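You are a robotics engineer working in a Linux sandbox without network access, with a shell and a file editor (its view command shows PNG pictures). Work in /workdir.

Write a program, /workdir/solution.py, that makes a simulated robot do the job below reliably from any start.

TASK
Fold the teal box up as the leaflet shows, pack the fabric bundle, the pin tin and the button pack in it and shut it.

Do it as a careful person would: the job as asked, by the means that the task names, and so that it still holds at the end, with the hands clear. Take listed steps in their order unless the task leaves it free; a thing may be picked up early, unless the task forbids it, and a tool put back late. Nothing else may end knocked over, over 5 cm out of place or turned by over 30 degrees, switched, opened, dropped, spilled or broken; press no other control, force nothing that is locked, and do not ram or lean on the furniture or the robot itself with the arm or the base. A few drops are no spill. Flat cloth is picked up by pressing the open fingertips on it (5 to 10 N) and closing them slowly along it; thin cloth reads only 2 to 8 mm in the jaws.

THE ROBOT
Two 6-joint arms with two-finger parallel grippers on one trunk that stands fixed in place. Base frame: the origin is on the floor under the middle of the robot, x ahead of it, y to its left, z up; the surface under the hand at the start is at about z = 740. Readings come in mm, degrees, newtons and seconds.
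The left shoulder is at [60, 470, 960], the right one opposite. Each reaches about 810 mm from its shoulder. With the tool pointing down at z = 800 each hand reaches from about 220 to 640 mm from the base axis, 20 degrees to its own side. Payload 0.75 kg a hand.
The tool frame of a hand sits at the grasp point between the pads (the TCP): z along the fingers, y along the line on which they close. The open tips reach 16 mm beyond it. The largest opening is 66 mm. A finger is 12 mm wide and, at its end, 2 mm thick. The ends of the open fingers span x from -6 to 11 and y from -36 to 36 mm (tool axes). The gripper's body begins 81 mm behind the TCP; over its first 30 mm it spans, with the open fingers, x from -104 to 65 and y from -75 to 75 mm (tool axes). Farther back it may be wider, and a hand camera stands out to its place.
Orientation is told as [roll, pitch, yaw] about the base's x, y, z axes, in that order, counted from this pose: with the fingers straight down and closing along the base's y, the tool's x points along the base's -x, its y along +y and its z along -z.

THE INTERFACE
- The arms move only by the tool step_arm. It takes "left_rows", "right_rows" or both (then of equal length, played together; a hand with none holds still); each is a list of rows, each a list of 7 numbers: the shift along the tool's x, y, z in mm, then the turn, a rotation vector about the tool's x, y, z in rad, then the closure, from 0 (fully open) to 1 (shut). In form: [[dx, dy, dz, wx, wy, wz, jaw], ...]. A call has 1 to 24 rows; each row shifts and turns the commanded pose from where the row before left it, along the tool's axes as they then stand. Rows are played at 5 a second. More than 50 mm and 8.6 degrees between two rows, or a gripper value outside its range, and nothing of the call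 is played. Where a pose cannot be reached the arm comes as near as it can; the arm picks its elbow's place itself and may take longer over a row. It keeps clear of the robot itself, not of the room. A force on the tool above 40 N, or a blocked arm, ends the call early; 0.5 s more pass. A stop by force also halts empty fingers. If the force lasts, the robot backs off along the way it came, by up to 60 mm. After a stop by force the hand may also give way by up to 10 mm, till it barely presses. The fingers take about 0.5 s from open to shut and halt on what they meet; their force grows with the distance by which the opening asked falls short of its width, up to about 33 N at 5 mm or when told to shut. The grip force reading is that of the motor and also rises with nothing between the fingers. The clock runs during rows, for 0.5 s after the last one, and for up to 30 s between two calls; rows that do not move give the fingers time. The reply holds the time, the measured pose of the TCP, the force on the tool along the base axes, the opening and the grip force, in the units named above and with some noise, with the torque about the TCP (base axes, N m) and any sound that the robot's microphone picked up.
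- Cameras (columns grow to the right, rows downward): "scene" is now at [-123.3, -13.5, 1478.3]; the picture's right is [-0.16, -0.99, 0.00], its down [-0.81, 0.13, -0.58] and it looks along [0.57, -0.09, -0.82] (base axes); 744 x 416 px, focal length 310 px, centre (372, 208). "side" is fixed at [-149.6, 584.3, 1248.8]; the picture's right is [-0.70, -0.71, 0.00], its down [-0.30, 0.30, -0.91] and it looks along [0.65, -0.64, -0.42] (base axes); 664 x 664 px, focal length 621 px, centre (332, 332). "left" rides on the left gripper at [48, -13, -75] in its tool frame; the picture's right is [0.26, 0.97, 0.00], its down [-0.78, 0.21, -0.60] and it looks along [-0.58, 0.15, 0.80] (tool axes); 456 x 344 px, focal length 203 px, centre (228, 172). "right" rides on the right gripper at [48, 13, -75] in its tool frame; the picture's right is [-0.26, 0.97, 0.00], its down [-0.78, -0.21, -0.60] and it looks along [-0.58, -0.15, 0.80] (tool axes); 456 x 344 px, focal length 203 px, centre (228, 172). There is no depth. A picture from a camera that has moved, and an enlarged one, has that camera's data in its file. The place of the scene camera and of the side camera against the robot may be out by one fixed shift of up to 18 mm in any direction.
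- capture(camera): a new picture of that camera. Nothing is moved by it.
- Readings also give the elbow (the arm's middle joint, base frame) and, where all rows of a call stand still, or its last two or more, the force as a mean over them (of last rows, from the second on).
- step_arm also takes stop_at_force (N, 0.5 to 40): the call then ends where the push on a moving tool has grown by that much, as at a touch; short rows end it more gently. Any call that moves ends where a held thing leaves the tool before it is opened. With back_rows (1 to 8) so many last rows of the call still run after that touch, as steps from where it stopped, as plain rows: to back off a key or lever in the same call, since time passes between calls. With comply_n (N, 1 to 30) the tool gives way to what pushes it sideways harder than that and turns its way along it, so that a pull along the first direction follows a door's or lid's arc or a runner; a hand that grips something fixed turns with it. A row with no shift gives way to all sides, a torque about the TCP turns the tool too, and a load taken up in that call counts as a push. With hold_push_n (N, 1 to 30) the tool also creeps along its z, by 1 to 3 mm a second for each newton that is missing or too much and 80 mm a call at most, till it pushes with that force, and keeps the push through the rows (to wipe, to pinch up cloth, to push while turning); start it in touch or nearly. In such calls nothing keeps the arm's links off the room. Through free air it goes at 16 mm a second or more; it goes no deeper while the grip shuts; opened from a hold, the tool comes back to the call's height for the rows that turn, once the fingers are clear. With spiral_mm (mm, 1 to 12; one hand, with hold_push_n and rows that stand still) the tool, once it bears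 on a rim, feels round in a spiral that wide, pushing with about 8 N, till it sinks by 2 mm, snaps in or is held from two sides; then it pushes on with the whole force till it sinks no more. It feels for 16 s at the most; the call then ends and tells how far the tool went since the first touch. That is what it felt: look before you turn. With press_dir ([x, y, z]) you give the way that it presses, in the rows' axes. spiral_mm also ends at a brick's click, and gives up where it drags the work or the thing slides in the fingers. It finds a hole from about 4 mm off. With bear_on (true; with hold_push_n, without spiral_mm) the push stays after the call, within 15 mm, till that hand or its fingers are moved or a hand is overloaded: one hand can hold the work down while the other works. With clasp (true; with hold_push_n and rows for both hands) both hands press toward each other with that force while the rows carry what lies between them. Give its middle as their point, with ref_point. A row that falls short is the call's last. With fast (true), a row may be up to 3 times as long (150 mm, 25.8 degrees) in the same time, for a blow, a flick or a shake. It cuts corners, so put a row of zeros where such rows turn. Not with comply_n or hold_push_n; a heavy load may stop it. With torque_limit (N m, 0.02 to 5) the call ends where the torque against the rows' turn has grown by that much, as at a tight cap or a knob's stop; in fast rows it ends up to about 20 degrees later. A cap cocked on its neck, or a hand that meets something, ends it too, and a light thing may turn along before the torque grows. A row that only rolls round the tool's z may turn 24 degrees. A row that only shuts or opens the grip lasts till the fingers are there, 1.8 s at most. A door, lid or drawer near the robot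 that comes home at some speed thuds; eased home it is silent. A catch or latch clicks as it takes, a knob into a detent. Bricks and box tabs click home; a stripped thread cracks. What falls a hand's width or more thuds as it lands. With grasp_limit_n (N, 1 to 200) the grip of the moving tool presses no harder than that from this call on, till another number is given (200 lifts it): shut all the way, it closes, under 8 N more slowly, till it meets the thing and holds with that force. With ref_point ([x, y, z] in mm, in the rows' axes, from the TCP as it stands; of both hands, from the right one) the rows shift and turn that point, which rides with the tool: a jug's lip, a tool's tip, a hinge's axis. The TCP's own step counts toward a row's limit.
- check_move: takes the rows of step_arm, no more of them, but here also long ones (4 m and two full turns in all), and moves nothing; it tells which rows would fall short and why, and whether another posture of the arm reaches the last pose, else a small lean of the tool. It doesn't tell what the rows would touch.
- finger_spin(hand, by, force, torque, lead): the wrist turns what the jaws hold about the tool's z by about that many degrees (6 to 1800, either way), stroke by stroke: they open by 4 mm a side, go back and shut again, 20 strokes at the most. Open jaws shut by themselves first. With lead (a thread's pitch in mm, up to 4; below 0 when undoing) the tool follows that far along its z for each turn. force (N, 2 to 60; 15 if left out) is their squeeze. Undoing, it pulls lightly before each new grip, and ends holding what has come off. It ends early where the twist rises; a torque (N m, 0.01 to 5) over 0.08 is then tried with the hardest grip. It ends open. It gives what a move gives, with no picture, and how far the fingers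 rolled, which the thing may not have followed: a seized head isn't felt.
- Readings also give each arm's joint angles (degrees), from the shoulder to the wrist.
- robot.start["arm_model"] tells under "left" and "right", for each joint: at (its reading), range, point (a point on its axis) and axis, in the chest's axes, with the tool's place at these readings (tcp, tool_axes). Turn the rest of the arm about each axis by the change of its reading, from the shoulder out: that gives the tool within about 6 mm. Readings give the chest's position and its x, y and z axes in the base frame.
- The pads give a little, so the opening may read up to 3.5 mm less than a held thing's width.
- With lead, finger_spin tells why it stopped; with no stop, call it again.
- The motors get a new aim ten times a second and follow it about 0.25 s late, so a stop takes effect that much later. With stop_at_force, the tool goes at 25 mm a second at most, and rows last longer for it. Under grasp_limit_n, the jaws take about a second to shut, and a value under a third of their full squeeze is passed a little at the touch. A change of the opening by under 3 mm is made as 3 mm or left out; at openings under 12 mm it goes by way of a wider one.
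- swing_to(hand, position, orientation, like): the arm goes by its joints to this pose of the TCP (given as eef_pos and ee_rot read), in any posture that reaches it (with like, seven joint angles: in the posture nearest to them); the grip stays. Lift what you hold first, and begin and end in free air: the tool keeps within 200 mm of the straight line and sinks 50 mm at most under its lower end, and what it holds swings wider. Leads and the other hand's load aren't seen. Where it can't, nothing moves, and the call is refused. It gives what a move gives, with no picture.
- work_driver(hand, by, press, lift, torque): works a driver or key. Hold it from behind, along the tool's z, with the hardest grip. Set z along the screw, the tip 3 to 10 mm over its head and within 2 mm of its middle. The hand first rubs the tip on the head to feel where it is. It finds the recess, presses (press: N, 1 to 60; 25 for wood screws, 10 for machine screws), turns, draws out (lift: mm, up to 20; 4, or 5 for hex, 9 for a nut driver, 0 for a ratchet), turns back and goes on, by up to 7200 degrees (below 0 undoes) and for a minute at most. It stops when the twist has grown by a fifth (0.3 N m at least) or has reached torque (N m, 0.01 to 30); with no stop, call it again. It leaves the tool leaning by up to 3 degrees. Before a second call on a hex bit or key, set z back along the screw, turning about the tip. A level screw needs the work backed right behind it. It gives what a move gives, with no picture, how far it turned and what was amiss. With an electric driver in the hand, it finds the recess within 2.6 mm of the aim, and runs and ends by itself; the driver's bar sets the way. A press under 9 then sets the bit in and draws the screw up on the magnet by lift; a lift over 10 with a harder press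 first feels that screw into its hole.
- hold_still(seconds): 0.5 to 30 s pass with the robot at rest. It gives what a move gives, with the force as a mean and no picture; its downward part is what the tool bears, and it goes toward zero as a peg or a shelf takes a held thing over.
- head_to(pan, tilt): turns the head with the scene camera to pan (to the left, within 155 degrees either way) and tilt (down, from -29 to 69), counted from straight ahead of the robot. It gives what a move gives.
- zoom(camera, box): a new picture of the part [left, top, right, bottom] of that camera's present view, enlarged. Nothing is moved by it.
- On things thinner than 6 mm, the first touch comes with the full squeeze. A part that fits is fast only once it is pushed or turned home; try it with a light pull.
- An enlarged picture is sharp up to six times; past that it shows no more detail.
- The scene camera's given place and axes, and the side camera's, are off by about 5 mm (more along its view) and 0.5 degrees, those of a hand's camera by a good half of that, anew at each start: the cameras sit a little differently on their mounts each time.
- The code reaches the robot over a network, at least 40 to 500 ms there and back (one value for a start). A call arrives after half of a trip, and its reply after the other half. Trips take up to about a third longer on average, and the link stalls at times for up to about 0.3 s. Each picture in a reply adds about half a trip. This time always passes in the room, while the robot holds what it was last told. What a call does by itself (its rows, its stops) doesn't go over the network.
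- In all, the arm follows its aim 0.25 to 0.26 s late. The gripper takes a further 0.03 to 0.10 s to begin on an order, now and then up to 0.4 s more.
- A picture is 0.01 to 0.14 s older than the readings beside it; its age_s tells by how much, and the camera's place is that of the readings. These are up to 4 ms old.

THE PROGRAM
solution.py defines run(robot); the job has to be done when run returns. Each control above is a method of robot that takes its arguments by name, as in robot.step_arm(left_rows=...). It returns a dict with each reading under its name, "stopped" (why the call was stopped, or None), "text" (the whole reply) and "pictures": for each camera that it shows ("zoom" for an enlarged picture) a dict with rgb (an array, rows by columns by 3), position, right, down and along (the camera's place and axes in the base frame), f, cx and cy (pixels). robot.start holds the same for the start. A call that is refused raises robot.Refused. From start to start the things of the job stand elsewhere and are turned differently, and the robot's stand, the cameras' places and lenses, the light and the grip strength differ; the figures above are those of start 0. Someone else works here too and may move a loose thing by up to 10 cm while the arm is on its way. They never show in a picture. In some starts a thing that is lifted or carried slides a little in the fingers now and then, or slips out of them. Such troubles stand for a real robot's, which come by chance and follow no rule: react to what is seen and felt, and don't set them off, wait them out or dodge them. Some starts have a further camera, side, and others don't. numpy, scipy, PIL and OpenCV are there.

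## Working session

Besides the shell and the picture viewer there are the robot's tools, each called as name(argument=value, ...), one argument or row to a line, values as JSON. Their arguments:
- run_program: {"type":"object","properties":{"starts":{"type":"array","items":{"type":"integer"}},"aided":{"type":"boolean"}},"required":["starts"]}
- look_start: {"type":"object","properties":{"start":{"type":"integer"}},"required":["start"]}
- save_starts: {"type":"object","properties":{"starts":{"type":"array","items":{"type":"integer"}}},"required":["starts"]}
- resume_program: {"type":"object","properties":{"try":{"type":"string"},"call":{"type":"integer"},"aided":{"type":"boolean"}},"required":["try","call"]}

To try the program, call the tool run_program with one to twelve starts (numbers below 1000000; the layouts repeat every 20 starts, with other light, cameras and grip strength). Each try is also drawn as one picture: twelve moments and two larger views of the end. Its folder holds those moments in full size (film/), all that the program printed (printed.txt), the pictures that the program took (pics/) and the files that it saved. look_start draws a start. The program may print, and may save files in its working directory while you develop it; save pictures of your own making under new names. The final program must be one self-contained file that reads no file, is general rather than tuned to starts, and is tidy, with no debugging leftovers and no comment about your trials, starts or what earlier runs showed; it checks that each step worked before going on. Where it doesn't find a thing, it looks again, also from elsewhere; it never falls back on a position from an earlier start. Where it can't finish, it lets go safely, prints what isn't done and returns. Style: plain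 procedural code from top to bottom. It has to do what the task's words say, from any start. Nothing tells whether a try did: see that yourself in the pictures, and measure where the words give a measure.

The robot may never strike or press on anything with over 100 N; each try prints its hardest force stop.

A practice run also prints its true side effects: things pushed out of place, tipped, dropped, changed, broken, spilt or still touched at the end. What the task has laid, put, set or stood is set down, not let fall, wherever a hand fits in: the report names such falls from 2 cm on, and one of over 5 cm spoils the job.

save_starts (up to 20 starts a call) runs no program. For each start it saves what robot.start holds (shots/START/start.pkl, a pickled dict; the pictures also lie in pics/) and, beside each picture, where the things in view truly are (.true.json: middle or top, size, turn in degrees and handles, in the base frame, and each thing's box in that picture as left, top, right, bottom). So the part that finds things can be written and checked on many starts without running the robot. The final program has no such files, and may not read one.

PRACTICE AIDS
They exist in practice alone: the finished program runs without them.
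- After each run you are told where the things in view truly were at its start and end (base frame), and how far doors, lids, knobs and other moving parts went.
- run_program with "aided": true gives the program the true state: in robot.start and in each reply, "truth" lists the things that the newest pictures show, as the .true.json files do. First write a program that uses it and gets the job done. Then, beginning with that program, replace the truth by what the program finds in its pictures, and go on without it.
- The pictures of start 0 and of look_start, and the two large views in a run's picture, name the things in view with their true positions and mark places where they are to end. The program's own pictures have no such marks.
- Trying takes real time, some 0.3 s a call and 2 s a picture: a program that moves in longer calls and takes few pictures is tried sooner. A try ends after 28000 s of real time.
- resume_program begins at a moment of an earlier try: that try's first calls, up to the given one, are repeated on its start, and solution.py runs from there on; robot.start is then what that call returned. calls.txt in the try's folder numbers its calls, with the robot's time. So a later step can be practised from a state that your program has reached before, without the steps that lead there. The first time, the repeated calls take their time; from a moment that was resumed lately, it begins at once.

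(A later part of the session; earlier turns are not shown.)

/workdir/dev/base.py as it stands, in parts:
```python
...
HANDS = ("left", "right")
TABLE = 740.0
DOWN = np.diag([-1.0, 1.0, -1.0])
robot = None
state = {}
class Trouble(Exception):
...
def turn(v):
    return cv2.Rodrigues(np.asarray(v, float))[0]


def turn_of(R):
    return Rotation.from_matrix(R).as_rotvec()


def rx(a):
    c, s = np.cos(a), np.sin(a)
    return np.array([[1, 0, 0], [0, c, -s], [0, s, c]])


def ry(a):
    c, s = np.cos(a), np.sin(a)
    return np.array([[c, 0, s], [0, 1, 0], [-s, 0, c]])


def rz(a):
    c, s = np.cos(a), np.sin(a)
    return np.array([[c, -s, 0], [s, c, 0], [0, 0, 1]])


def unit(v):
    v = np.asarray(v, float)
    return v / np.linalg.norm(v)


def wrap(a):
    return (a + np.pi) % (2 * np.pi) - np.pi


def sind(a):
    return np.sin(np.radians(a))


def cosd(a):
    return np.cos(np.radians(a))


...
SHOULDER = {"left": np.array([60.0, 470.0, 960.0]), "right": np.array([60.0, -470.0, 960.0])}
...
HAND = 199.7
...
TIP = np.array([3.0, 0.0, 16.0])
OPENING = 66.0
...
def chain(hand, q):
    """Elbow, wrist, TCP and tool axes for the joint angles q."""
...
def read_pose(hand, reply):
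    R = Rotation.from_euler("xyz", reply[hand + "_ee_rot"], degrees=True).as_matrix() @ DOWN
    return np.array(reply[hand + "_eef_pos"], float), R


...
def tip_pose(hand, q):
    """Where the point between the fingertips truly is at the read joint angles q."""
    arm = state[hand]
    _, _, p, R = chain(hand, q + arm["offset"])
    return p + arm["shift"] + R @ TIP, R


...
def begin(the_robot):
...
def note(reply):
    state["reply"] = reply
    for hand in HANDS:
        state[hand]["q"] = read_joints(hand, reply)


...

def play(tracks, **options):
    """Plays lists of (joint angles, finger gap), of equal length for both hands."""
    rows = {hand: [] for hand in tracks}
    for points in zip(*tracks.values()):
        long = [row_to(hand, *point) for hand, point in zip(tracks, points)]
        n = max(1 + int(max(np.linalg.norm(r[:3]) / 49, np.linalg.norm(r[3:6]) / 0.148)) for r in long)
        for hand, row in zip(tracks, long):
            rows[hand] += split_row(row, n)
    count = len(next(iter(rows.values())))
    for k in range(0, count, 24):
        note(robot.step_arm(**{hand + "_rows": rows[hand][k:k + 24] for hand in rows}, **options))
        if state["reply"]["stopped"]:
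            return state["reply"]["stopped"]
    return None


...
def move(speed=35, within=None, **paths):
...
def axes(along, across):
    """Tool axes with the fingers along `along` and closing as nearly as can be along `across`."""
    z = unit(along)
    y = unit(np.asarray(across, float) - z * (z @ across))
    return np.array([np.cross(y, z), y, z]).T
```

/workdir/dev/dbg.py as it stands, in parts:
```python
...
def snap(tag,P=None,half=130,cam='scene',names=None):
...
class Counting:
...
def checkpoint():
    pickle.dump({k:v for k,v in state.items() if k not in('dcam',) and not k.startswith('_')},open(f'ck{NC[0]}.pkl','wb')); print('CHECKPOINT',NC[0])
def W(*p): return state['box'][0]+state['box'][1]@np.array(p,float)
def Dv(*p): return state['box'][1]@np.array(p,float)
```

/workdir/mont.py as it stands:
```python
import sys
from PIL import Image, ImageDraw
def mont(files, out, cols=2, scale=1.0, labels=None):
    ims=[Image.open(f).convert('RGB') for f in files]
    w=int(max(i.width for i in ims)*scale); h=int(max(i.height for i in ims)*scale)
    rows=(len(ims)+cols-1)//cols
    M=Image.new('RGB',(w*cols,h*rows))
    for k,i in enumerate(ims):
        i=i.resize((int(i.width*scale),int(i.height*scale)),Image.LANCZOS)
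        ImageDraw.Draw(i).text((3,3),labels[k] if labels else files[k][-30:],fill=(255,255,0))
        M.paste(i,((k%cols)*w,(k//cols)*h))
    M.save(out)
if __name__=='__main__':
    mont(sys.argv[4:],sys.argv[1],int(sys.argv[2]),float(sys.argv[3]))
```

```bash
cd /workdir/runs/007_start13; head -32 printed.txt | grep -v sil; python3 ../../mont.py ../../pics/m.png 4 0.65 $(ls pics/*zoom.png | head -7)
```

```text
[15] a r p=[ 53.2 132.  159.6] err=[-0.5 -0.2 -0.4] q=[52. 16. 98. -4. 63. 53.] F=[ 7.4  9.9 -2.5] w=66.0
[20] hold l p=[ -1.8 -70.   31.3] err=[-1.8  0.   1.3] q=[ -43.   41.   87.  -32.   40. -108.] F=[ 7.  -5.8  2.7] w=0.0
[21] hold l p=[ -1.4 -69.9   5.5] err=[-1.4  0.1  2.5] q=[ -43.   44.   87.  -34.   37. -105.] F=[ 9.8 -7.8  6.1] w=0.0
[22] hold l p=[ -1.8 -70.3   4.8] err=[-1.8 -0.3  1.8] q=[ -43.   44.   87.  -32.   37. -105.] F=[ 2.5  2.3 15.4] w=0.0
[27] sc r p=[109.   58.9  46.5] err=[-8.1  8.9 12.5] q=[ 74.  32.  99. -34.  46.  19.] F=[ 0.4 -2.3  4.8] w=66.0
[28] above: box [395.0, -23.0, 741.0] y175.0 t0
CHECKPOINT 28
[29] sc r p=[109.   58.8  46.5] err=[-8.1  8.8 32.5] q=[ 74.  32.  99. -34.  46.  19.] F=[ 0.4 -3.6  3.1] w=66.0
[30] down: box [395.0, -23.0, 741.0] y175.0 t0
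[31] sc r p=[ 28.4 127.3  34. ] err=[-73.7  77.3  20.1] q=[ 62.  31. 105. -39.  43.  20.] F=[ -4.2 -10.5  -6.1] w=66.0
[32] edge: box [395.0, -23.0, 741.0] y175.0 t0
[33] a10 r p=[ 31.2 141.1  99.7] err=[-68.7  91.1  77.3] q=[ 61.  23. 104. -31.  53.  22.] F=[ 0.6  1.2 -7. ] w=66.0
[34] a10: box [395.0, -23.0, 741.0] y175.0 t0
[35] a20 r p=[ 28.  143.3 107.4] err=[-68.9  93.3  77.2] q=[ 60.  22. 103. -31.  55.  21.] F=[ 0.3  1.1 -7.4] w=66.0
[36] a20: box [395.0, -23.0, 741.0] y175.0 t0
[37] a35 r p=[ 22.1 148.1 116.6] err=[-67.9  98.1  76.4] q=[ 59.  21. 103. -30.  56.  19.] F=[ 0.1  0.1 -7.2] w=66.0
[38] a35: box [395.0, -23.0, 741.0] y175.0 t0
[39] a50 r p=[ 30.2 135.6 122.7] err=[-50.8  85.6  75.1] q=[ 60.  20. 101. -28.  56.  18.] F=[ 0.5  2.7 -7.1] w=66.0
[40] a50: box [395.0, -23.0, 741.0] y175.0 t0
[41] a70 r p=[ 19.4 141.1 127.1] err=[-47.8  91.1  74. ] q=[ 58.  20. 101. -28.  56.  16.] F=[ 0.7  1.2 -6.6] w=66.0
[42] a70: box [395.0, -23.0, 741.0] y175.0 t0
[43] a90 r p=[  9.4 145.2 124.1] err=[-43.6  95.2  70.9] q=[ 57.  20. 102. -28.  54.  14.] F=[-0.8 -3.1  4.7] w=66.0
[44] a90: box [395.0, -23.0, 741.0] y175.0 t0
[45] a90 r p=[  8.9 145.4 124.1] err=[-44.2  95.4  70.6] q=[ 57.  20. 101. -27.  55.  14.] F=[1.7 4.4 0.2] w=66.0
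[46] over90: box [395.0, -23.0, 741.0] y175.0 t0
[48] free90: box [395.0, -23.0, 741.0] y175.0 t0
[50] a105 r p=[  2.2 151.  122.1] err=[-41.  101.   69.6] q=[ 55.  20. 102. -28.  54.  14.] F=[1.2 0.9 2.4] w=66.0
[51] over105: box [395.0, -23.0, 741.0] y175.0 t0
```

View /workdir/pics/m.png

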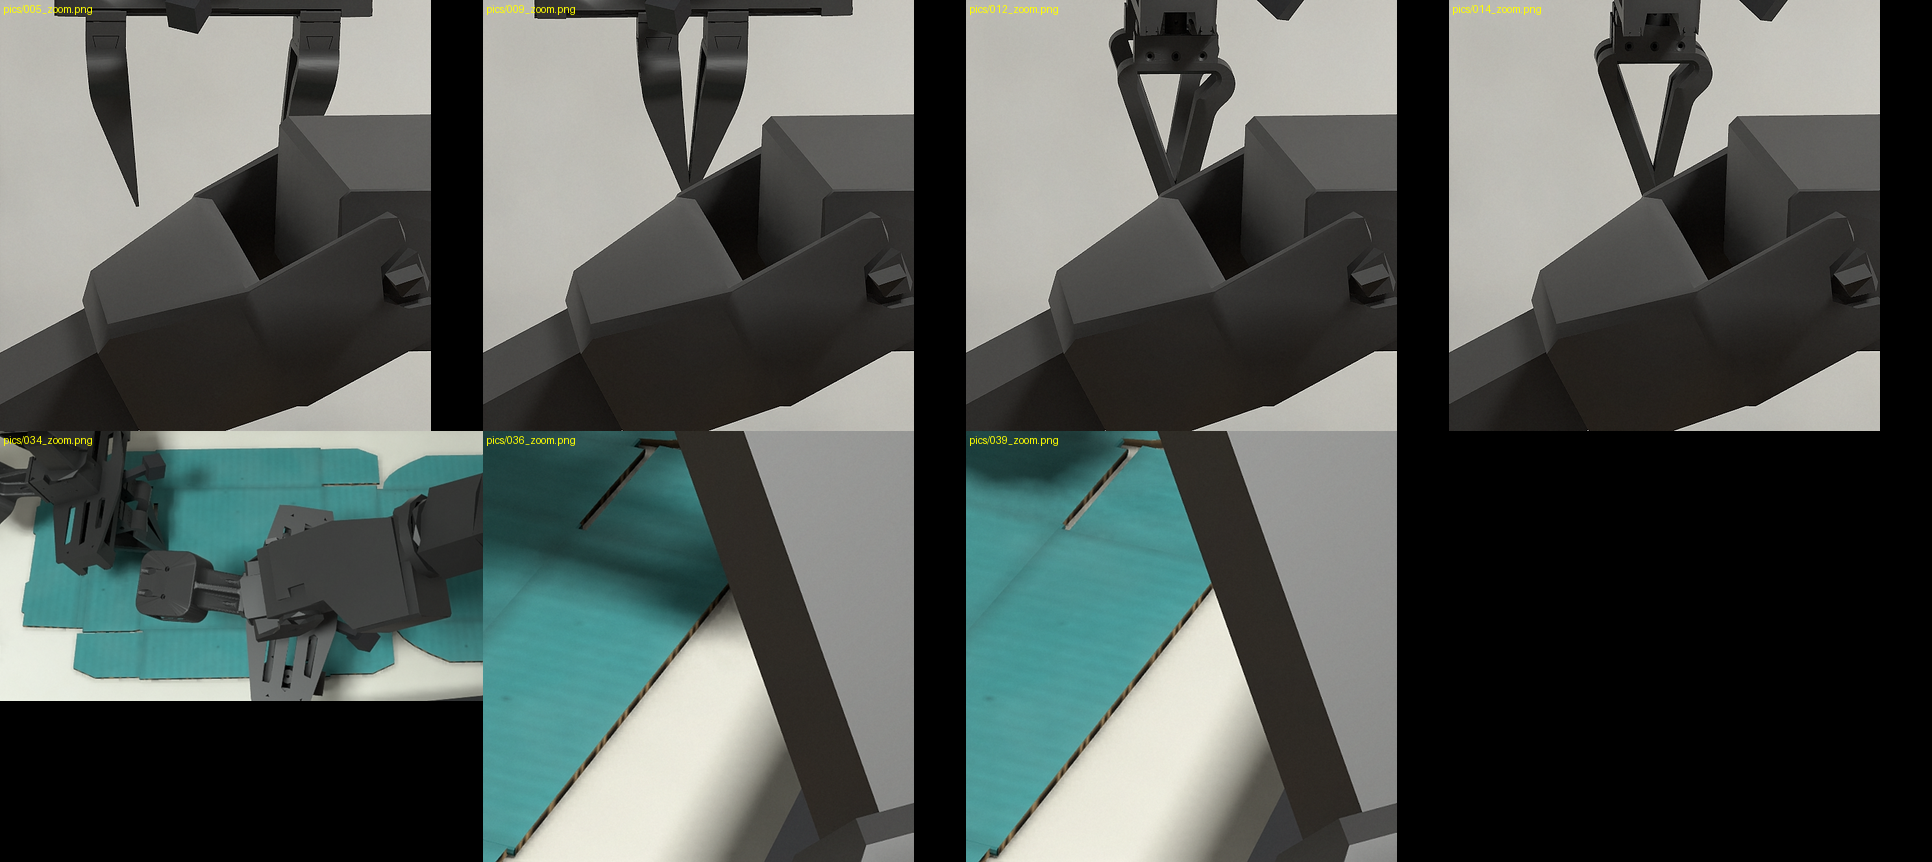

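```bash
cd /workdir; cat > dev/e4.py <<'E'
def chk(tag,**paths):
    rows={}
    for h,path in paths.items():
        p0,R0=state[h]['aim']; rr=[]
        for p,R,gap in path:
            p=p-R@TIP
            rr.append([float(x) for x in np.r_[R0.T@(p-p0),turn_of(R0.T@R),1-gap/66]]); p0,R0=p,R
        rows[h+'_rows']=rr
    r=robot.check_move(**rows); print(tag,r['text'][:420]); return r
def run(r):
    begin(Counting(r))
    state['box']=(np.array([395,-23,740.]),rz(np.radians(175)))
    move(right=(np.array([330,-150,900.]),DOWN,66),left=(np.array([350,300,900.]),DOWN,66),within=1)
    t=25
    RR=axes(Dv(-sind(t),0,-cosd(t)),Dv(1,0,0))
    def f(X,Y,Z,R=RR,gap=66): return (W(X,Y,Z)-R[:,1]*gap/2,R,gap)
    print(chk('alone',right=[f(147,50,100),f(147,50,0)]).keys())
    for t,yaw in ((0,0),(0,90),(25,90),(45,90)):
        R=ry(np.radians(-t))@rz(np.radians(yaw))@DOWN
        chk(f'plat {t} {yaw}',right=[(np.array([420,-150,800.]),R,66)]+[(np.array([x,-150,740.]),R,66) for x in range(420,190,-10)])
    RL=axes(Dv(0,sind(25),-cosd(25)),Dv(-1,0,0)); 
    RL=RL if RL[1,1]>0 else RL@rz(np.pi)
    move(left=(W(0,-70,10),RL,0),within=1)
    chk('both',right=[f(147,50,100),f(147,50,0)])
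    move(right=f(147,50,10)); print(state['reply']['text'][-700:], state['reply']['stopped'], state['reply'].keys())
E
cat dev/base.py dev/dbg.py dev/e4.py > solution.py
```

```text
(no output)
```

run_program(
  starts=[13],
)

```text
start 13: the program ran to its end; ended at 19 s after 15 calls; force stops 0; side effects: kit box is still touched; picture: runs/008_start13/film.png
truly, at the start (base frame, mm): teal box middle [395.0, -23.0, 741.0], turned 175.0 degrees; fabric bundle middle [391.0, 321.0, 749.0], turned -92.0 degrees; teal box inside top [394.0, -25.0, 743.0], turned 175.0 degrees; pin tin middle [488.0, 309.0, 749.0], turned 62.0 degrees; button pack middle [312.0, 246.0, 749.0], turned 36.0 degrees; teal box right side middle [288.0, -13.0, 741.0], turned to -0.0 degrees (shut 90.0, open 0.0); teal box back wall middle [385.0, -135.0, 741.0], turned to -0.0 degrees (shut 90.0, open 0.0); teal box right back ear middle [278.0, -125.0, 741.0], turned to 0.0 degrees (shut 90.0, open 0.0); teal box inner wall middle [410.0, 146.0, 741.0], turned to -0.0 degrees (shut 90.0, open 0.0); teal box front wall middle [405.0, 89.0, 741.0], turned to -0.0 degrees (shut 90.0, open 0.0); teal box left side middle [501.0, -32.0, 741.0], turned to -0.0 degrees (shut 90.0, open 0.0); teal box right front ear middle [298.0, 99.0, 741.0], turned to -0.0 degrees (shut 90.0, open 0.0); teal box wall top middle [407.0, 118.0, 741.0], turned to -0.0 degrees (shut 90.0, open 0.0); teal box left back ear middle [491.0, -144.0, 741.0], turned to 0.0 degrees (shut 90.0, open 0.0); teal box left front ear middle [511.0, 80.0, 741.0], turned to -0.0 degrees (shut 90.0, open 0.0); teal box lid middle [375.0, -241.0, 741.0], turned to 0.0 degrees (shut 90.0, open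 0.0)
truly, at the end (base frame, mm): teal box middle [394.0, -22.0, 742.0], turned 175.0 degrees; fabric bundle middle [391.0, 321.0, 749.0], turned -92.0 degrees; teal box inside top [394.0, -24.0, 743.0], turned 175.0 degrees; pin tin middle [488.0, 309.0, 749.0], turned 62.0 degrees; button pack middle [312.0, 246.0, 749.0], turned 36.0 degrees; teal box front wall middle [404.0, 90.0, 742.0], turned to 0.0 degrees (shut 90.0, open 0.0); teal box wall top middle [406.0, 119.0, 742.0], turned to -0.0 degrees (shut 90.0, open 0.0); teal box right back ear middle [278.0, -124.0, 742.0], turned to 0.0 degrees (shut 90.0, open 0.0); teal box inner wall middle [409.0, 147.0, 742.0], turned to -0.0 degrees (shut 90.0, open 0.0); teal box right side middle [287.0, -13.0, 742.0], turned to 0.0 degrees (shut 90.0, open 0.0); teal box right front ear middle [297.0, 100.0, 742.0], turned to 0.0 degrees (shut 90.0, open 0.0); teal box left front ear middle [511.0, 81.0, 742.0], turned to 0.0 degrees (shut 90.0, open 0.0); teal box back wall middle [384.0, -134.0, 741.0], turned to -0.0 degrees (shut 90.0, open 0.0); teal box left side middle [501.0, -31.0, 742.0], turned to 0.0 degrees (shut 90.0, open 0.0); teal box right lid wing middle [278.0, -235.0, 742.0], turned to 0.0 degrees (shut 90.0, open 0.0); teal box lid middle [375.0, -240.0, 741.0], turned to 0.0 degrees (shut 90.0, open 0.0)
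truly, parts that move: teal box right side turns from 90 (shut) to 0 (open) degrees: -0 at the start, -0 to -0 on the way, 0 at the end; teal box back wall turns from 90 (shut) to 0 (open) degrees: -0 at the start, -0 to -0 on the way, -0 at the end; teal box right back ear turns from 90 (shut) to 0 (open) degrees: 0 at the start, 0 to 0 on the way, 0 at the end; teal box inner wall turns from 90 (shut) to 0 (open) degrees: -0 at the start, -0 to -0 on the way, -0 at the end; teal box front wall turns from 90 (shut) to 0 (open) degrees: -0 at the start, -0 to -0 on the way, 0 at the end; teal box left side turns from 90 (shut) to 0 (open) degrees: -0 at the start, -0 to -0 on the way, 0 at the end; teal box right front ear turns from 90 (shut) to 0 (open) degrees: -0 at the start, -0 to -0 on the way, 0 at the end; teal box wall top turns from 90 (shut) to 0 (open) degrees: -0 at the start, -0 to -0 on the way, -0 at the end
pose from here; it does with the tool turned by [-9.0, 11.0, -4.0] degrees about the base axes)
dict_keys(['stopped', 'text', 'right hand would fall short', 'pictures'])
plat 0 0 right hand would fall short: row 22, 23, 24 (row 22: the arm would meet the robot's body; short by 9.0 mm and 0.0 degrees; no clear posture reaches the last pose from here; it does with the tool turned by [-11.0, 11.0, 0.0] degrees about the base axes)
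plat 0 90 right hand would fall short: row 21, 22, 23, 24 (row 21: the arm would meet the robot's body; short by 11.0 mm and 0.0 degrees; no clear posture reaches the last pose from here)
plat 25 90 right hand would fall short: row 16, 17, 18, 19, 20, 21, 22, 23, 24 (row 16: the arm would meet the robot's body; short by 12.0 mm and 0.0 degrees; no clear posture reaches the last pose from here)
plat 45 90 right hand would fall short: row 13, 14, 15, 16, 17, 18, 19, 20, 21, 22, 23, 24 (row 13: the arm would meet the robot's body; short by 10.0 mm and 0.0 degrees; no clear posture reaches the last pose from here)
both right hand would fall short: row 2 (row 2: the arm would meet the robot's body; short by 23.0 mm and 0.0 degrees; no clear posture reaches the last pose from here; it does with the tool turned by [-9.0, 11.0, -4.0] degrees about the base axes)
 [43.5, 43.5, 0.0, 86.3, 31.6, 38.5, 105.3]
left_elbow: [240.8, 297.9, 1136.1]
right_eef_pos: [276.2, -68.1, 795.8]
right_ee_rot: [-23.1, -2.1, 75.8]
right_wrist_force: [1.1, 2.9, 3.7]
right_ft_torque: [-0.26, 0.03, -0.22]
right_width: 66.0
right_grip_force: 0.1
right_joint angles: [71.5, 33.0, 0.0, 98.7, -31.1, 48.8, 16.9]
right_elbow: [127.9, -268.1, 1178.9]
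right hand out of reach, approached as far as the arm can: row 12 (row 12: the arm would meet the robot's body; short by 6.0 mm and 3.0 degrees)
right joints allow a turn about the tool's z of: [140.0, -10.0]
chest position: [-0.0, -0.2, 959.9]
chest axes: [[1.0, 0.0, 0.0], [0.0, 1.0, 0.0], [0.0, 0.0, 1.0]]
head pan, tilt: [-7.1, 60.0] None dict_keys(['stopped', 'text', 'time', 'left_eef_pos', 'left_ee_rot', 'left_wrist_force', 'left_ft_torque', 'left_width', 'left_grip_force', 'left_joint angles', 'left_elbow', 'right_eef_pos', 'right_ee_rot', 'right_wrist_force', 'right_ft_torque', 'right_width', 'right_grip_force', 'right_joint angles', 'right_elbow', 'right hand out of reach, approached as far as the arm can', "right joints allow a turn about the tool's z of", 'chest position', 'chest axes', 'head pan, tilt', 'pictures'])
```

```bash
cd /workdir; cat runs/008*/printed.txt | head -30
```

```text
alone right hand would fall short: row 2 (row 2: the arm would meet the robot's body; short by 23.0 mm and 0.0 degrees; no clear posture reaches the last pose from here; it does with the tool turned by [-9.0, 11.0, -4.0] degrees about the base axes)
dict_keys(['stopped', 'text', 'right hand would fall short', 'pictures'])
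plat 0 0 right hand would fall short: row 22, 23, 24 (row 22: the arm would meet the robot's body; short by 9.0 mm and 0.0 degrees; no clear posture reaches the last pose from here; it does with the tool turned by [-11.0, 11.0, 0.0] degrees about the base axes)
plat 0 90 right hand would fall short: row 21, 22, 23, 24 (row 21: the arm would meet the robot's body; short by 11.0 mm and 0.0 degrees; no clear posture reaches the last pose from here)
plat 25 90 right hand would fall short: row 16, 17, 18, 19, 20, 21, 22, 23, 24 (row 16: the arm would meet the robot's body; short by 12.0 mm and 0.0 degrees; no clear posture reaches the last pose from here)
plat 45 90 right hand would fall short: row 13, 14, 15, 16, 17, 18, 19, 20, 21, 22, 23, 24 (row 13: the arm would meet the robot's body; short by 10.0 mm and 0.0 degrees; no clear posture reaches the last pose from here)
both right hand would fall short: row 2 (row 2: the arm would meet the robot's body; short by 23.0 mm and 0.0 degrees; no clear posture reaches the last pose from here; it does with the tool turned by [-9.0, 11.0, -4.0] degrees about the base axes)
 [43.5, 43.5, 0.0, 86.3, 31.6, 38.5, 105.3]
left_elbow: [240.8, 297.9, 1136.1]
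right_eef_pos: [276.2, -68.1, 795.8]
right_ee_rot: [-23.1, -2.1, 75.8]
right_wrist_force: [1.1, 2.9, 3.7]
right_ft_torque: [-0.26, 0.03, -0.22]
right_width: 66.0
right_grip_force: 0.1
right_joint angles: [71.5, 33.0, 0.0, 98.7, -31.1, 48.8, 16.9]
right_elbow: [127.9, -268.1, 1178.9]
right hand out of reach, approached as far as the arm can: row 12 (row 12: the arm would meet the robot's body; short by 6.0 mm and 3.0 degrees)
right joints allow a turn about the tool's z of: [140.0, -10.0]
chest position: [-0.0, -0.2, 959.9]
chest axes: [[1.0, 0.0, 0.0], [0.0, 1.0, 0.0], [0.0, 0.0, 1.0]]
head pan, tilt: [-7.1, 60.0] None dict_keys(['stopped', 'text', 'time', 'left_eef_pos', 'left_ee_rot', 'left_wrist_force', 'left_ft_torque', 'left_width', 'left_grip_force', 'left_joint angles', 'left_elbow', 'right_eef_pos', 'right_ee_rot', 'right_wrist_force', 'right_ft_torque', 'right_width', 'right_grip_force', 'right_joint angles', 'right_elbow', 'right hand out of reach, approached as far as the arm can', "right joints allow a turn about the tool's z of", 'chest position', 'chest axes', 'head pan, tilt', 'pictures'])
```

```bash
cd /workdir
cat > dev/look.py <<'E'

# ---------------------------------------------------------------- the blank and the cameras

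CARD = 3.0
HALF_OUTLINE = [(0, -193), (27, -193), (29.3, -196.3), (60.3, -196.3), (63, -193), (75.7, -193), (78.6, -138.7), (83, -138.7),
                (83, -86.6), (85, -86.6), (85, -143), (120.3, -143), (130.3, -123), (130.3, -84), (132.5, -84), (132.5, 83.7),
                (130.3, 83.7), (130.3, 121.4), (120.3, 141.7), (85, 141.7), (85, 84), (81.5, 84), (81.5, 137.8), (77.2, 137.8),
                (77.2, 143.6), (84, 145.2), (91.8, 149), (103.3, 161.3), (111.8, 175), (120, 191.6), (120, 277.4), (78, 293.8),
                (77.5, 301.5), (72.3, 301.5), (60.7, 343.8), (0, 343.8)]
SLOT = [(26.4, -82.4), (63.1, -82.4), (63.1, -77.8), (26.4, -77.8)]
MAP_CORNER = np.array([-240.0, -300.0])
MAP_SCALE = 3


def outline_map():
    """Signed distance to the flat blank's outline, on a grid in the blank's own frame."""
    inside = np.zeros((750 * MAP_SCALE, 480 * MAP_SCALE), np.uint8)
    for shape, value in ((HALF_OUTLINE, 1), (SLOT, 0)):
        for side in (1, -1):
            corners = (np.array(shape) * [side, 1] - MAP_CORNER) * MAP_SCALE
            cv2.fillPoly(inside, [np.round(corners * 16).astype(np.int32)], value, shift=4)
    return (cv2.distanceTransform(1 - inside, cv2.DIST_L2, 5) - cv2.distanceTransform(inside, cv2.DIST_L2, 5)) / MAP_SCALE


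def off_outline(xy):
    grid = (xy - MAP_CORNER) * MAP_SCALE
    return ndimage.map_coordinates(state["outline"], [grid[..., 1], grid[..., 0]], order=1, mode="nearest")


def camera_pose(name, picture, q=None):
    """Place and axes (right, down, along) of a picture's camera, corrected by the calibration."""
    at = np.array(picture["position"], float)
    A = Rotation.from_matrix(np.array([picture["right"], picture["down"], picture["along"]], float).T).as_matrix()
    if name == "scene":
        return at + state["scene"][:3], A @ turn(state["scene"][3:])
    q = state[name]["q"] if q is None else q
    _, _, told, T = chain(name, q)
    p, R = tip_pose(name, q)
    mount = state[name]["mount"]
    return p + R @ (T.T @ (at - told) + mount[:3] - TIP), R @ turn(mount[3:]) @ T.T @ A


def take(name, around=None, radius=None):
    """A picture with its calibrated camera; enlarged to the ball of `radius` about `around` if given."""
    if around is None:
        picture = robot.capture(camera=name)["pictures"][name]
        state[name + " view"] = picture
    else:
        whole = dict(state[name + " view"])
        whole["at"], whole["axes"] = camera_pose(name, whole)
        height, width = whole["rgb"].shape[:2]
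        half = min(max(radius * whole["f"] / np.linalg.norm(around - whole["at"]), height / 12), height / 2)
        half = np.array([half * width / height, half])
        middle = np.clip(project(whole, around), half, [width, height] - half)
        picture = robot.zoom(camera=name, box=[int(x) for x in np.r_[middle - half, middle + half]])["pictures"]["zoom"]
    picture = dict(picture, name=name)
    picture["at"], picture["axes"] = camera_pose(name, picture)
    return picture


def project(picture, points):
    local = (np.asarray(points, float) - picture["at"]) @ picture["axes"]
    return local[..., :2] / local[..., 2:] * picture["f"] + [picture["cx"], picture["cy"]]


def sight_lines(picture, pixels):
    flat = (np.asarray(pixels, float) - [picture["cx"], picture["cy"]]) / picture["f"]
    return np.concatenate([flat, np.ones_like(flat[..., :1])], -1)


def on_level(picture, pixels, z):
    lines = sight_lines(picture, pixels) @ picture["axes"].T
    return picture["at"] + lines * (z - picture["at"][2]) / np.minimum(lines[..., 2:], -1e-3)


def teal_mask(picture):
    rgb = cv2.GaussianBlur(picture["rgb"].astype(np.float32), (0, 0), 0.7)
    r, g, b = np.moveaxis(rgb, 2, 0)
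    return (((g + b) / 2 - r) / (rgb.mean(2) + 20) > 0.25) & (g > 0.85 * b) & (b > 0.7 * g), rgb


def blank_edge(picture):
    """Sub-pixel points where the large teal patches border on something light."""
    mask, rgb = teal_mask(picture)
    count, labels, stats, _ = cv2.connectedComponentsWithStats(mask.astype(np.uint8))
    if count < 2:
        return np.zeros((0, 2)), mask
    mask = np.isin(labels, 1 + np.flatnonzero(stats[1:, 4] > 0.15 * stats[1:, 4].max()))
    contours, _ = cv2.findContours(mask.astype(np.uint8), cv2.RETR_LIST, cv2.CHAIN_APPROX_NONE)
    points = np.concatenate(contours)[:, 0]
    points = points[(points > 5).all(1) & (points < np.array(mask.shape[::-1]) - 6).all(1)]
    dy, dx = np.gradient(cv2.GaussianBlur(mask.astype(np.float32), (0, 0), 1.5))
    outward = -np.c_[dx[points[:, 1], points[:, 0]], dy[points[:, 1], points[:, 0]]]
    outward /= np.linalg.norm(outward, axis=1, keepdims=True) + 1e-9
    steps = np.arange(-4, 4.1, 0.5)
    across = points[:, None] + outward[:, None] * steps[:, None]
    r, g, b = (ndimage.map_coordinates(rgb[..., k], [across[..., 1], across[..., 0]], order=1) for k in range(3))
    teal = (g + b) / 2 - r
    clear = (r[:, -1] > 0.9 * g[:, 0]) & (teal[:, 0] - teal[:, -1] > 12)
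    share = np.clip((teal - teal[:, -1:]) / np.maximum(teal[:, :1] - teal[:, -1:], 1), 0, 1)
    return (points + outward * (steps[0] + 0.5 * (share.sum(1) - 0.5))[:, None])[clear] + 0.5, mask


def slope(function, x, step):
    return np.array([(function(x + d) - function(x - d)) / (2 * step) for d in np.eye(len(x)) * step]).T


def robust_fit(function, x, scales):
    for scale in scales:
        fit = least_squares(function, x, lambda x: slope(function, x, 0.3), loss="cauchy", f_scale=scale, max_nfev=30)
        x = fit.x
    return fit


def find_blank(picture):
    """Middle of the floor panel and turn (x, y, angle) of the flat blank, or None."""
    pixels, mask = blank_edge(picture)
    if len(pixels) < 150:
        return None
    edge = on_level(picture, pixels[::max(1, len(pixels) // 400)], TABLE + CARD)[:, :2]
    middle = np.median(on_level(picture, np.argwhere(mask)[::20, ::-1], TABLE + CARD)[:, :2], 0)

    def misses(x):
        return off_outline((edge - x[:2]) @ rz(x[2] / 200)[:2, :2])

    guesses = [np.r_[middle + [dx, dy] - rz(a)[:2, 1] * 70, a * 200]
               for a in np.radians(np.arange(0, 360, 6)) for dx in range(-60, 61, 20) for dy in range(-60, 61, 20)]
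    guesses.sort(key=lambda x: np.minimum(np.abs(misses(x)), 15).mean())
    fit = min((robust_fit(misses, x, (8, 2)) for x in guesses[:5]), key=lambda fit: fit.cost)
    return fit.x / [1, 1, 200] if np.mean(np.abs(fit.fun) < 8) > 0.7 else None


def blank_frame(place):
    return np.array([place[0], place[1], TABLE]), rz(place[2])


def camera_over_blank(picture, place):
    """The camera's pose in the blank's frame, from the outline, with its weights; None if unclear."""
    pixels, _ = blank_edge(picture)
    if len(pixels) < 120:
        return None
    lines = sight_lines(picture, pixels[::max(1, len(pixels) // 500)])
    origin, B = blank_frame(place)
    at, A = B.T @ (picture["at"] - origin), B.T @ picture["axes"]

    def misses(x):
        rays = lines @ (turn(x[3:] / 200) @ A).T
        depth = (CARD - at[2] - x[2]) / np.minimum(rays[:, 2], -0.05)
        return np.r_[off_outline((at + x[:3] + rays * depth[:, None])[:, :2]) * picture["f"] / depth, 0.03 * x]

    for start in [np.zeros(6)] + list(np.eye(6)[3:] * 20) + list(np.eye(6)[3:] * -20):
        fit = robust_fit(misses, start, (10, 3, 0.7))
        if np.mean(np.abs(fit.fun[:-6]) < 1.2) > 0.78:
            spread = 4 * np.linalg.inv(fit.jac.T @ fit.jac) + 0.09 * np.eye(6)
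            return at + fit.x[:3], turn(fit.x[3:] / 200) @ A, np.linalg.cholesky(np.linalg.inv(spread)).T
    return None


def set_calibration(x):
    """Unpacks the calibration numbers, each in units of its expected size."""
    state["scene"] = x[:6] * np.r_[[12] * 3, [0.009] * 3]
    for hand, y in zip(HANDS, x[6:36].reshape(2, 15)):
        offset = y[:6] * np.radians([1, 0.4, 0.4, 4, 4, 5])
        ahead = np.radians([0, 10, 110, 0, 60, 0])
        shift = chain(hand, ahead)[2] - chain(hand, ahead + offset)[2] + 2.5 * y[6:9]
        state[hand].update(offset=offset, shift=shift, mount=y[9:] * np.r_[[3] * 3, [0.005] * 3])


def fit_calibration(views, places):
    """Joint offsets, camera mounts and the blank's places that agree best with all views."""
    def misses(x):
        set_calibration(x[:36])
        out = [x[:36]]
        for name, picture, q, index, (at, A, weights) in views:
            origin, B = blank_frame(x[36:].reshape(-1, 3)[index] / [1, 1, 200])
            p, R = camera_pose(name, picture, q)
            out.append(weights @ np.r_[B.T @ (p - origin) - at, 200 * turn_of(B.T @ R @ A.T)])
        return np.concatenate(out)

    x = np.r_[state["calibration"], (np.array(places) * [1, 1, 200]).ravel()]
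    fit = least_squares(misses, x, loss="soft_l1", f_scale=3, max_nfev=12)
    state["calibration"] = fit.x[:36]
    set_calibration(fit.x[:36])
    return list(fit.x[36:].reshape(-1, 3) / [1, 1, 200]), np.sqrt(np.mean(fit.fun[36:] ** 2))


def rest_station(hand):
    return np.array([330.0, 400.0 if hand == "left" else -400.0, 980.0]), DOWN, OPENING


def look_for_blank():
    for _ in range(3):
        place = find_blank(take("scene"))
        if place is not None:
            origin, B = blank_frame(place)
            picture = take("scene", origin + B @ [0, 70, 0], 210)
            seen = camera_over_blank(picture, place)
            if seen:
                return place, picture, seen
        move(**{hand: (rest_station(hand)[0] + [-40, 100 if hand == "left" else -100, 0], DOWN, OPENING) for hand in HANDS})
    raise Trouble("the flat box isn't to be seen")


def survey_stations(hand, place):
    """Poses of varied lean and roll from which the hand's camera sees much of the blank's outline."""
    origin, B = blank_frame(place)
    side = 1 if hand == "left" else -1
    stations = []
    for out, across, roll, height, shift in ((10, 0, 0, 230, 0), (25, 25, 45, 150, -50), (-5, 25, -50, 130, 40), (30, -25, -75, 110, 70),
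                                             (10, -30, 0, 90, 0), (0, 0, 70, 120, 60), (35, 20, 100, 100, -30), (20, 0, -110, 160, 0)):
        target = origin + B @ [0, shift - 30 * side, 0]
        heading = np.arctan2(*(target - SHOULDER[hand])[1::-1])
        R = rz(heading) @ ry(np.radians(-out)) @ rx(np.radians(across)) @ DOWN @ rz(np.radians(roll) * side)
        view = R @ [-0.45, 0, 0.89]
        p = target + view * height / view[2]
        p[0] = max(p[0], 300)
        back = unit((SHOULDER[hand] - p) * [1, 1, 0])
        while np.linalg.norm(p - (HAND + TIP[2]) * R[:, 2] - SHOULDER[hand]) > 565:
            p = p + 10 * back
        stations.append((p, R, OPENING))
    return stations


def calibrate():
    """Finds the blank and, with it as the target, the true geometry of both arms and the cameras."""
    state["outline"] = outline_map()
    state["calibration"] = np.zeros(36)
    set_calibration(state["calibration"])
    move(**{hand: rest_station(hand) for hand in HANDS}, within=5)
    note(robot.head_to(pan=0, tilt=54))
    place, picture, seen = look_for_blank()
    places, views = [place], [("scene", picture, None, 0, seen)]
    for hand in HANDS:
        for _ in range(3):
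            found = []
            for station in survey_stations(hand, places[-1]):
                move(**{hand: station}, speed=45, within=50)
                picture = take(hand)
                seen = camera_over_blank(picture, places[-1])
                if seen:
                    found.append((hand, picture, state[hand]["q"], len(places) - 1, seen))
                    if len(found) in (1, 3):
                        places, _ = fit_calibration(views + found, places)
            move(**{hand: rest_station(hand)}, speed=45)
            place, picture, seen = look_for_blank()
            if np.linalg.norm((place - places[-1])[:2]) < 4 and abs(wrap(place[2] - places[-1][2])) < 0.02 and len(found) >= 5:
                views += found
                break
            places.append(place)
            views.append(("scene", picture, None, len(places) - 1, seen))
        else:
            raise Trouble(f"the {hand} arm can't be calibrated")
        places, miss = fit_calibration(views, places)
    state["box"] = blank_frame(places[-1])
    return miss, len(views)

E
python3 - <<'E'
s=open('/workdir/dev/base.py').read()
s=s.replace('''        if state["reply"]["stopped"]:
            return state["reply"]["stopped"]
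''','''        short = [key + str(value) for key, value in state["reply"].items() if "out of reach" in key]
        if state["reply"]["stopped"] or short:
            for hand in tracks:
                take_up(hand)
            return state["reply"]["stopped"] or short[0]
''')
s=s.replace('''def play(tracks''','''def take_up(hand):
    """After a call that ended early: goes on from where the hand stands."""
    state[hand].update(goal=state[hand]["q"], aim=read_pose(hand, state["reply"]), way=np.zeros(6), trim=np.zeros(6), push=np.zeros(3))


def play(tracks''')
open('/workdir/dev/base.py','w').write(s)
E
cat > dev/e5.py <<'E'
def run(r):
    begin(Counting(r))
    import time; t0=time.process_time()
    print(calibrate(), time.process_time()-t0, state['box'][0], np.degrees(np.arctan2(state['box'][1][1,0],state['box'][1][0,0])))
    for h in HANDS: print(h,np.degrees(state[h]['offset']),state[h]['shift'],state[h]['mount'][:3],np.degrees(state[h]['lag']).round(2).tolist())
    print(state['scene'][:3]); snap('cal'); checkpoint()
E
cat dev/base.py dev/look.py dev/dbg.py dev/e5.py > solution.py; sed -i "s/if k not in('dcam',)/if k not in('outline',)/" dev/dbg.py solution.py
```

```text
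(no output)
```

run_program(
  starts=[13,2],
  aided=true,
)

```text
start 13: the program crashed; ended at 31 s after 18 calls; force stops 0; side effects: none; picture: runs/009_start13/film.png
truly, at the start (base frame, mm): teal box middle [395.0, -23.0, 741.0], turned 175.0 degrees; fabric bundle middle [391.0, 321.0, 749.0], turned -92.0 degrees; teal box inside top [394.0, -25.0, 743.0], turned 175.0 degrees; pin tin middle [488.0, 309.0, 749.0], turned 62.0 degrees; button pack middle [312.0, 246.0, 749.0], turned 36.0 degrees; teal box right side middle [288.0, -13.0, 741.0], turned to -0.0 degrees (shut 90.0, open 0.0); teal box back wall middle [385.0, -135.0, 741.0], turned to -0.0 degrees (shut 90.0, open 0.0); teal box right back ear middle [278.0, -125.0, 741.0], turned to 0.0 degrees (shut 90.0, open 0.0); teal box inner wall middle [410.0, 146.0, 741.0], turned to -0.0 degrees (shut 90.0, open 0.0); teal box front wall middle [405.0, 89.0, 741.0], turned to -0.0 degrees (shut 90.0, open 0.0); teal box left side middle [501.0, -32.0, 741.0], turned to -0.0 degrees (shut 90.0, open 0.0); teal box right front ear middle [298.0, 99.0, 741.0], turned to -0.0 degrees (shut 90.0, open 0.0); teal box wall top middle [407.0, 118.0, 741.0], turned to -0.0 degrees (shut 90.0, open 0.0); teal box left back ear middle [491.0, -144.0, 741.0], turned to 0.0 degrees (shut 90.0, open 0.0); teal box left front ear middle [511.0, 80.0, 741.0], turned to -0.0 degrees (shut 90.0, open 0.0); teal box lid middle [375.0, -241.0, 741.0], turned to 0.0 degrees (shut 90.0, open 0.0)
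truly, at the end (base frame, mm): teal box middle [395.0, -23.0, 741.0], turned 175.0 degrees; fabric bundle middle [391.0, 321.0, 749.0], turned -92.0 degrees; teal box inside top [394.0, -25.0, 743.0], turned 175.0 degrees; pin tin middle [488.0, 309.0, 749.0], turned 62.0 degrees; button pack middle [312.0, 246.0, 749.0], turned 36.0 degrees; teal box front wall middle [405.0, 89.0, 741.0], turned to -0.0 degrees (shut 90.0, open 0.0); teal box wall top middle [407.0, 118.0, 741.0], turned to -0.0 degrees (shut 90.0, open 0.0); teal box inner wall middle [410.0, 146.0, 741.0], turned to -0.0 degrees (shut 90.0, open 0.0); teal box right front ear middle [298.0, 99.0, 741.0], turned to -0.0 degrees (shut 90.0, open 0.0); teal box left front ear middle [511.0, 80.0, 741.0], turned to -0.0 degrees (shut 90.0, open 0.0); teal box right side middle [288.0, -13.0, 741.0], turned to -0.0 degrees (shut 90.0, open 0.0); teal box left side middle [501.0, -32.0, 741.0], turned to -0.0 degrees (shut 90.0, open 0.0); teal box back wall middle [385.0, -135.0, 741.0], turned to -0.0 degrees (shut 90.0, open 0.0); teal box lid flap middle [366.0, -343.0, 741.0], turned to 0.0 degrees (shut 90.0, open 0.0); teal box right back ear middle [278.0, -125.0, 741.0], turned to 0.0 degrees (shut 90.0, open 0.0); teal box left back ear middle [491.0, -144.0, 741.0], turned to 0.0 degrees (shut 90.0, open 0.0)
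truly, parts that move: teal box right side turns from 90 (shut) to 0 (open) degrees: -0 at the start, -0 to -0 on the way, -0 at the end; teal box back wall turns from 90 (shut) to 0 (open) degrees: -0 at the start, -0 to -0 on the way, -0 at the end; teal box right back ear turns from 90 (shut) to 0 (open) degrees: 0 at the start, 0 to 0 on the way, 0 at the end; teal box inner wall turns from 90 (shut) to 0 (open) degrees: -0 at the start, -0 to -0 on the way, -0 at the end; teal box front wall turns from 90 (shut) to 0 (open) degrees: -0 at the start, -0 to -0 on the way, -0 at the end; teal box left side turns from 90 (shut) to 0 (open) degrees: -0 at the start, -0 to -0 on the way, -0 at the end; teal box right front ear turns from 90 (shut) to 0 (open) degrees: -0 at the start, -0 to -0 on the way, -0 at the end; teal box wall top turns from 90 (shut) to 0 (open) degrees: -0 at the start, -0 to -0 on the way, -0 at the end
Traceback (most recent call last):
  File "solution.py", line 607, in run
    print(calibrate(), time.process_time()-t0, state['box'][0], np.degrees(np.arctan2(state['box'][1][1,0],state['box'][1][0,0])))
          ~~~~~~~~~^^
  File "solution.py", line 540, in calibrate
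    move(**{hand: station}, speed=45, within=50)
    ~~~~^^^^^^^^^^^^^^^^^^^^^^^^^^^^^^^^^^^^^^^^
  File "solution.py", line 285, in move
    tracks = lay_out(paths, speed)
  File "solution.py", line 243, in lay_out
    raise Trouble(f"the {hand} hand can't reach {np.round(p1)}")
<run_path>.Trouble: the left hand can't reach [330. -10. 900.]

start 2: the program crashed; ended at 29 s after 18 calls; force stops 0; side effects: none; picture: runs/009_start2/film.png
truly, at the start (base frame, mm): teal box middle [459.0, -90.0, 741.0], turned -150.0 degrees; fabric bundle middle [353.0, 280.0, 749.0], turned 127.0 degrees; teal box inside top [459.0, -91.0, 743.0], turned -150.0 degrees; pin tin middle [455.0, 275.0, 749.0], turned -37.0 degrees; button pack middle [601.0, 262.0, 749.0], turned -54.0 degrees; teal box right front ear middle [310.0, -46.0, 741.0], turned to -0.0 degrees (shut 90.0, open 0.0); teal box front wall middle [403.0, 8.0, 741.0], turned to -0.0 degrees (shut 90.0, open 0.0); teal box wall top middle [388.0, 33.0, 741.0], turned to -0.0 degrees (shut 90.0, open 0.0); teal box right side middle [366.0, -143.0, 741.0], turned to -0.0 degrees (shut 90.0, open 0.0); teal box inner wall middle [374.0, 57.0, 741.0], turned to -0.0 degrees (shut 90.0, open 0.0); teal box left front ear middle [495.0, 61.0, 741.0], turned to -0.0 degrees (shut 90.0, open 0.0); teal box left side middle [552.0, -36.0, 741.0], turned to -0.0 degrees (shut 90.0, open 0.0); teal box right back ear middle [422.0, -240.0, 741.0], turned to 0.0 degrees (shut 90.0, open 0.0); teal box back wall middle [515.0, -187.0, 741.0], turned to -0.0 degrees (shut 90.0, open 0.0); teal box left back ear middle [607.0, -133.0, 741.0], turned to 0.0 degrees (shut 90.0, open 0.0); teal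 box right lid wing middle [486.0, -331.0, 741.0], turned to 0.0 degrees (shut 90.0, open 0.0)
truly, at the end (base frame, mm): teal box middle [459.0, -90.0, 741.0], turned -150.0 degrees; fabric bundle middle [353.0, 280.0, 749.0], turned 127.0 degrees; teal box inside top [459.0, -91.0, 743.0], turned -150.0 degrees; pin tin middle [455.0, 275.0, 749.0], turned -37.0 degrees; button pack middle [601.0, 262.0, 749.0], turned -54.0 degrees; teal box wall top middle [388.0, 33.0, 741.0], turned to -0.0 degrees (shut 90.0, open 0.0); teal box front wall middle [403.0, 8.0, 741.0], turned to -0.0 degrees (shut 90.0, open 0.0); teal box inner wall middle [374.0, 57.0, 741.0], turned to -0.0 degrees (shut 90.0, open 0.0); teal box left front ear middle [495.0, 61.0, 741.0], turned to -0.0 degrees (shut 90.0, open 0.0); teal box right front ear middle [310.0, -46.0, 741.0], turned to -0.0 degrees (shut 90.0, open 0.0); teal box left side middle [552.0, -36.0, 741.0], turned to -0.0 degrees (shut 90.0, open 0.0); teal box right side middle [366.0, -143.0, 741.0], turned to -0.0 degrees (shut 90.0, open 0.0); teal box back wall middle [515.0, -187.0, 741.0], turned to -0.0 degrees (shut 90.0, open 0.0); teal box left back ear middle [607.0, -133.0, 741.0], turned to 0.0 degrees (shut 90.0, open 0.0); teal box right back ear middle [422.0, -240.0, 741.0], turned to 0.0 degrees (shut 90.0, open 0.0); teal box right lid wing middle [486.0, -331.0, 741.0], turned to 0.0 degrees (shut 90.0, open 0.0)
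truly, parts that move: teal box right front ear turns from 90 (shut) to 0 (open) degrees: -0 at the start, -0 to -0 on the way, -0 at the end; teal box front wall turns from 90 (shut) to 0 (open) degrees: -0 at the start, -0 to -0 on the way, -0 at the end; teal box wall top turns from 90 (shut) to 0 (open) degrees: -0 at the start, -0 to -0 on the way, -0 at the end; teal box right side turns from 90 (shut) to 0 (open) degrees: -0 at the start, -0 to -0 on the way, -0 at the end; teal box inner wall turns from 90 (shut) to 0 (open) degrees: -0 at the start, -0 to -0 on the way, -0 at the end; teal box left front ear turns from 90 (shut) to 0 (open) degrees: -0 at the start, -0 to -0 on the way, -0 at the end; teal box left side turns from 90 (shut) to 0 (open) degrees: -0 at the start, -0 to -0 on the way, -0 at the end; teal box right back ear turns from 90 (shut) to 0 (open) degrees: 0 at the start, 0 to 0 on the way, 0 at the end
Traceback (most recent call last):
  File "solution.py", line 607, in run
    print(calibrate(), time.process_time()-t0, state['box'][0], np.degrees(np.arctan2(state['box'][1][1,0],state['box'][1][0,0])))
          ~~~~~~~~~^^
  File "solution.py", line 540, in calibrate
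    move(**{hand: station}, speed=45, within=50)
    ~~~~^^^^^^^^^^^^^^^^^^^^^^^^^^^^^^^^^^^^^^^^
  File "solution.py", line 285, in move
    tracks = lay_out(paths, speed)
  File "solution.py", line 243, in lay_out
    raise Trouble(f"the {hand} hand can't reach {np.round(p1)}")
<run_path>.Trouble: the left hand can't reach [373. -56. 900.]
```

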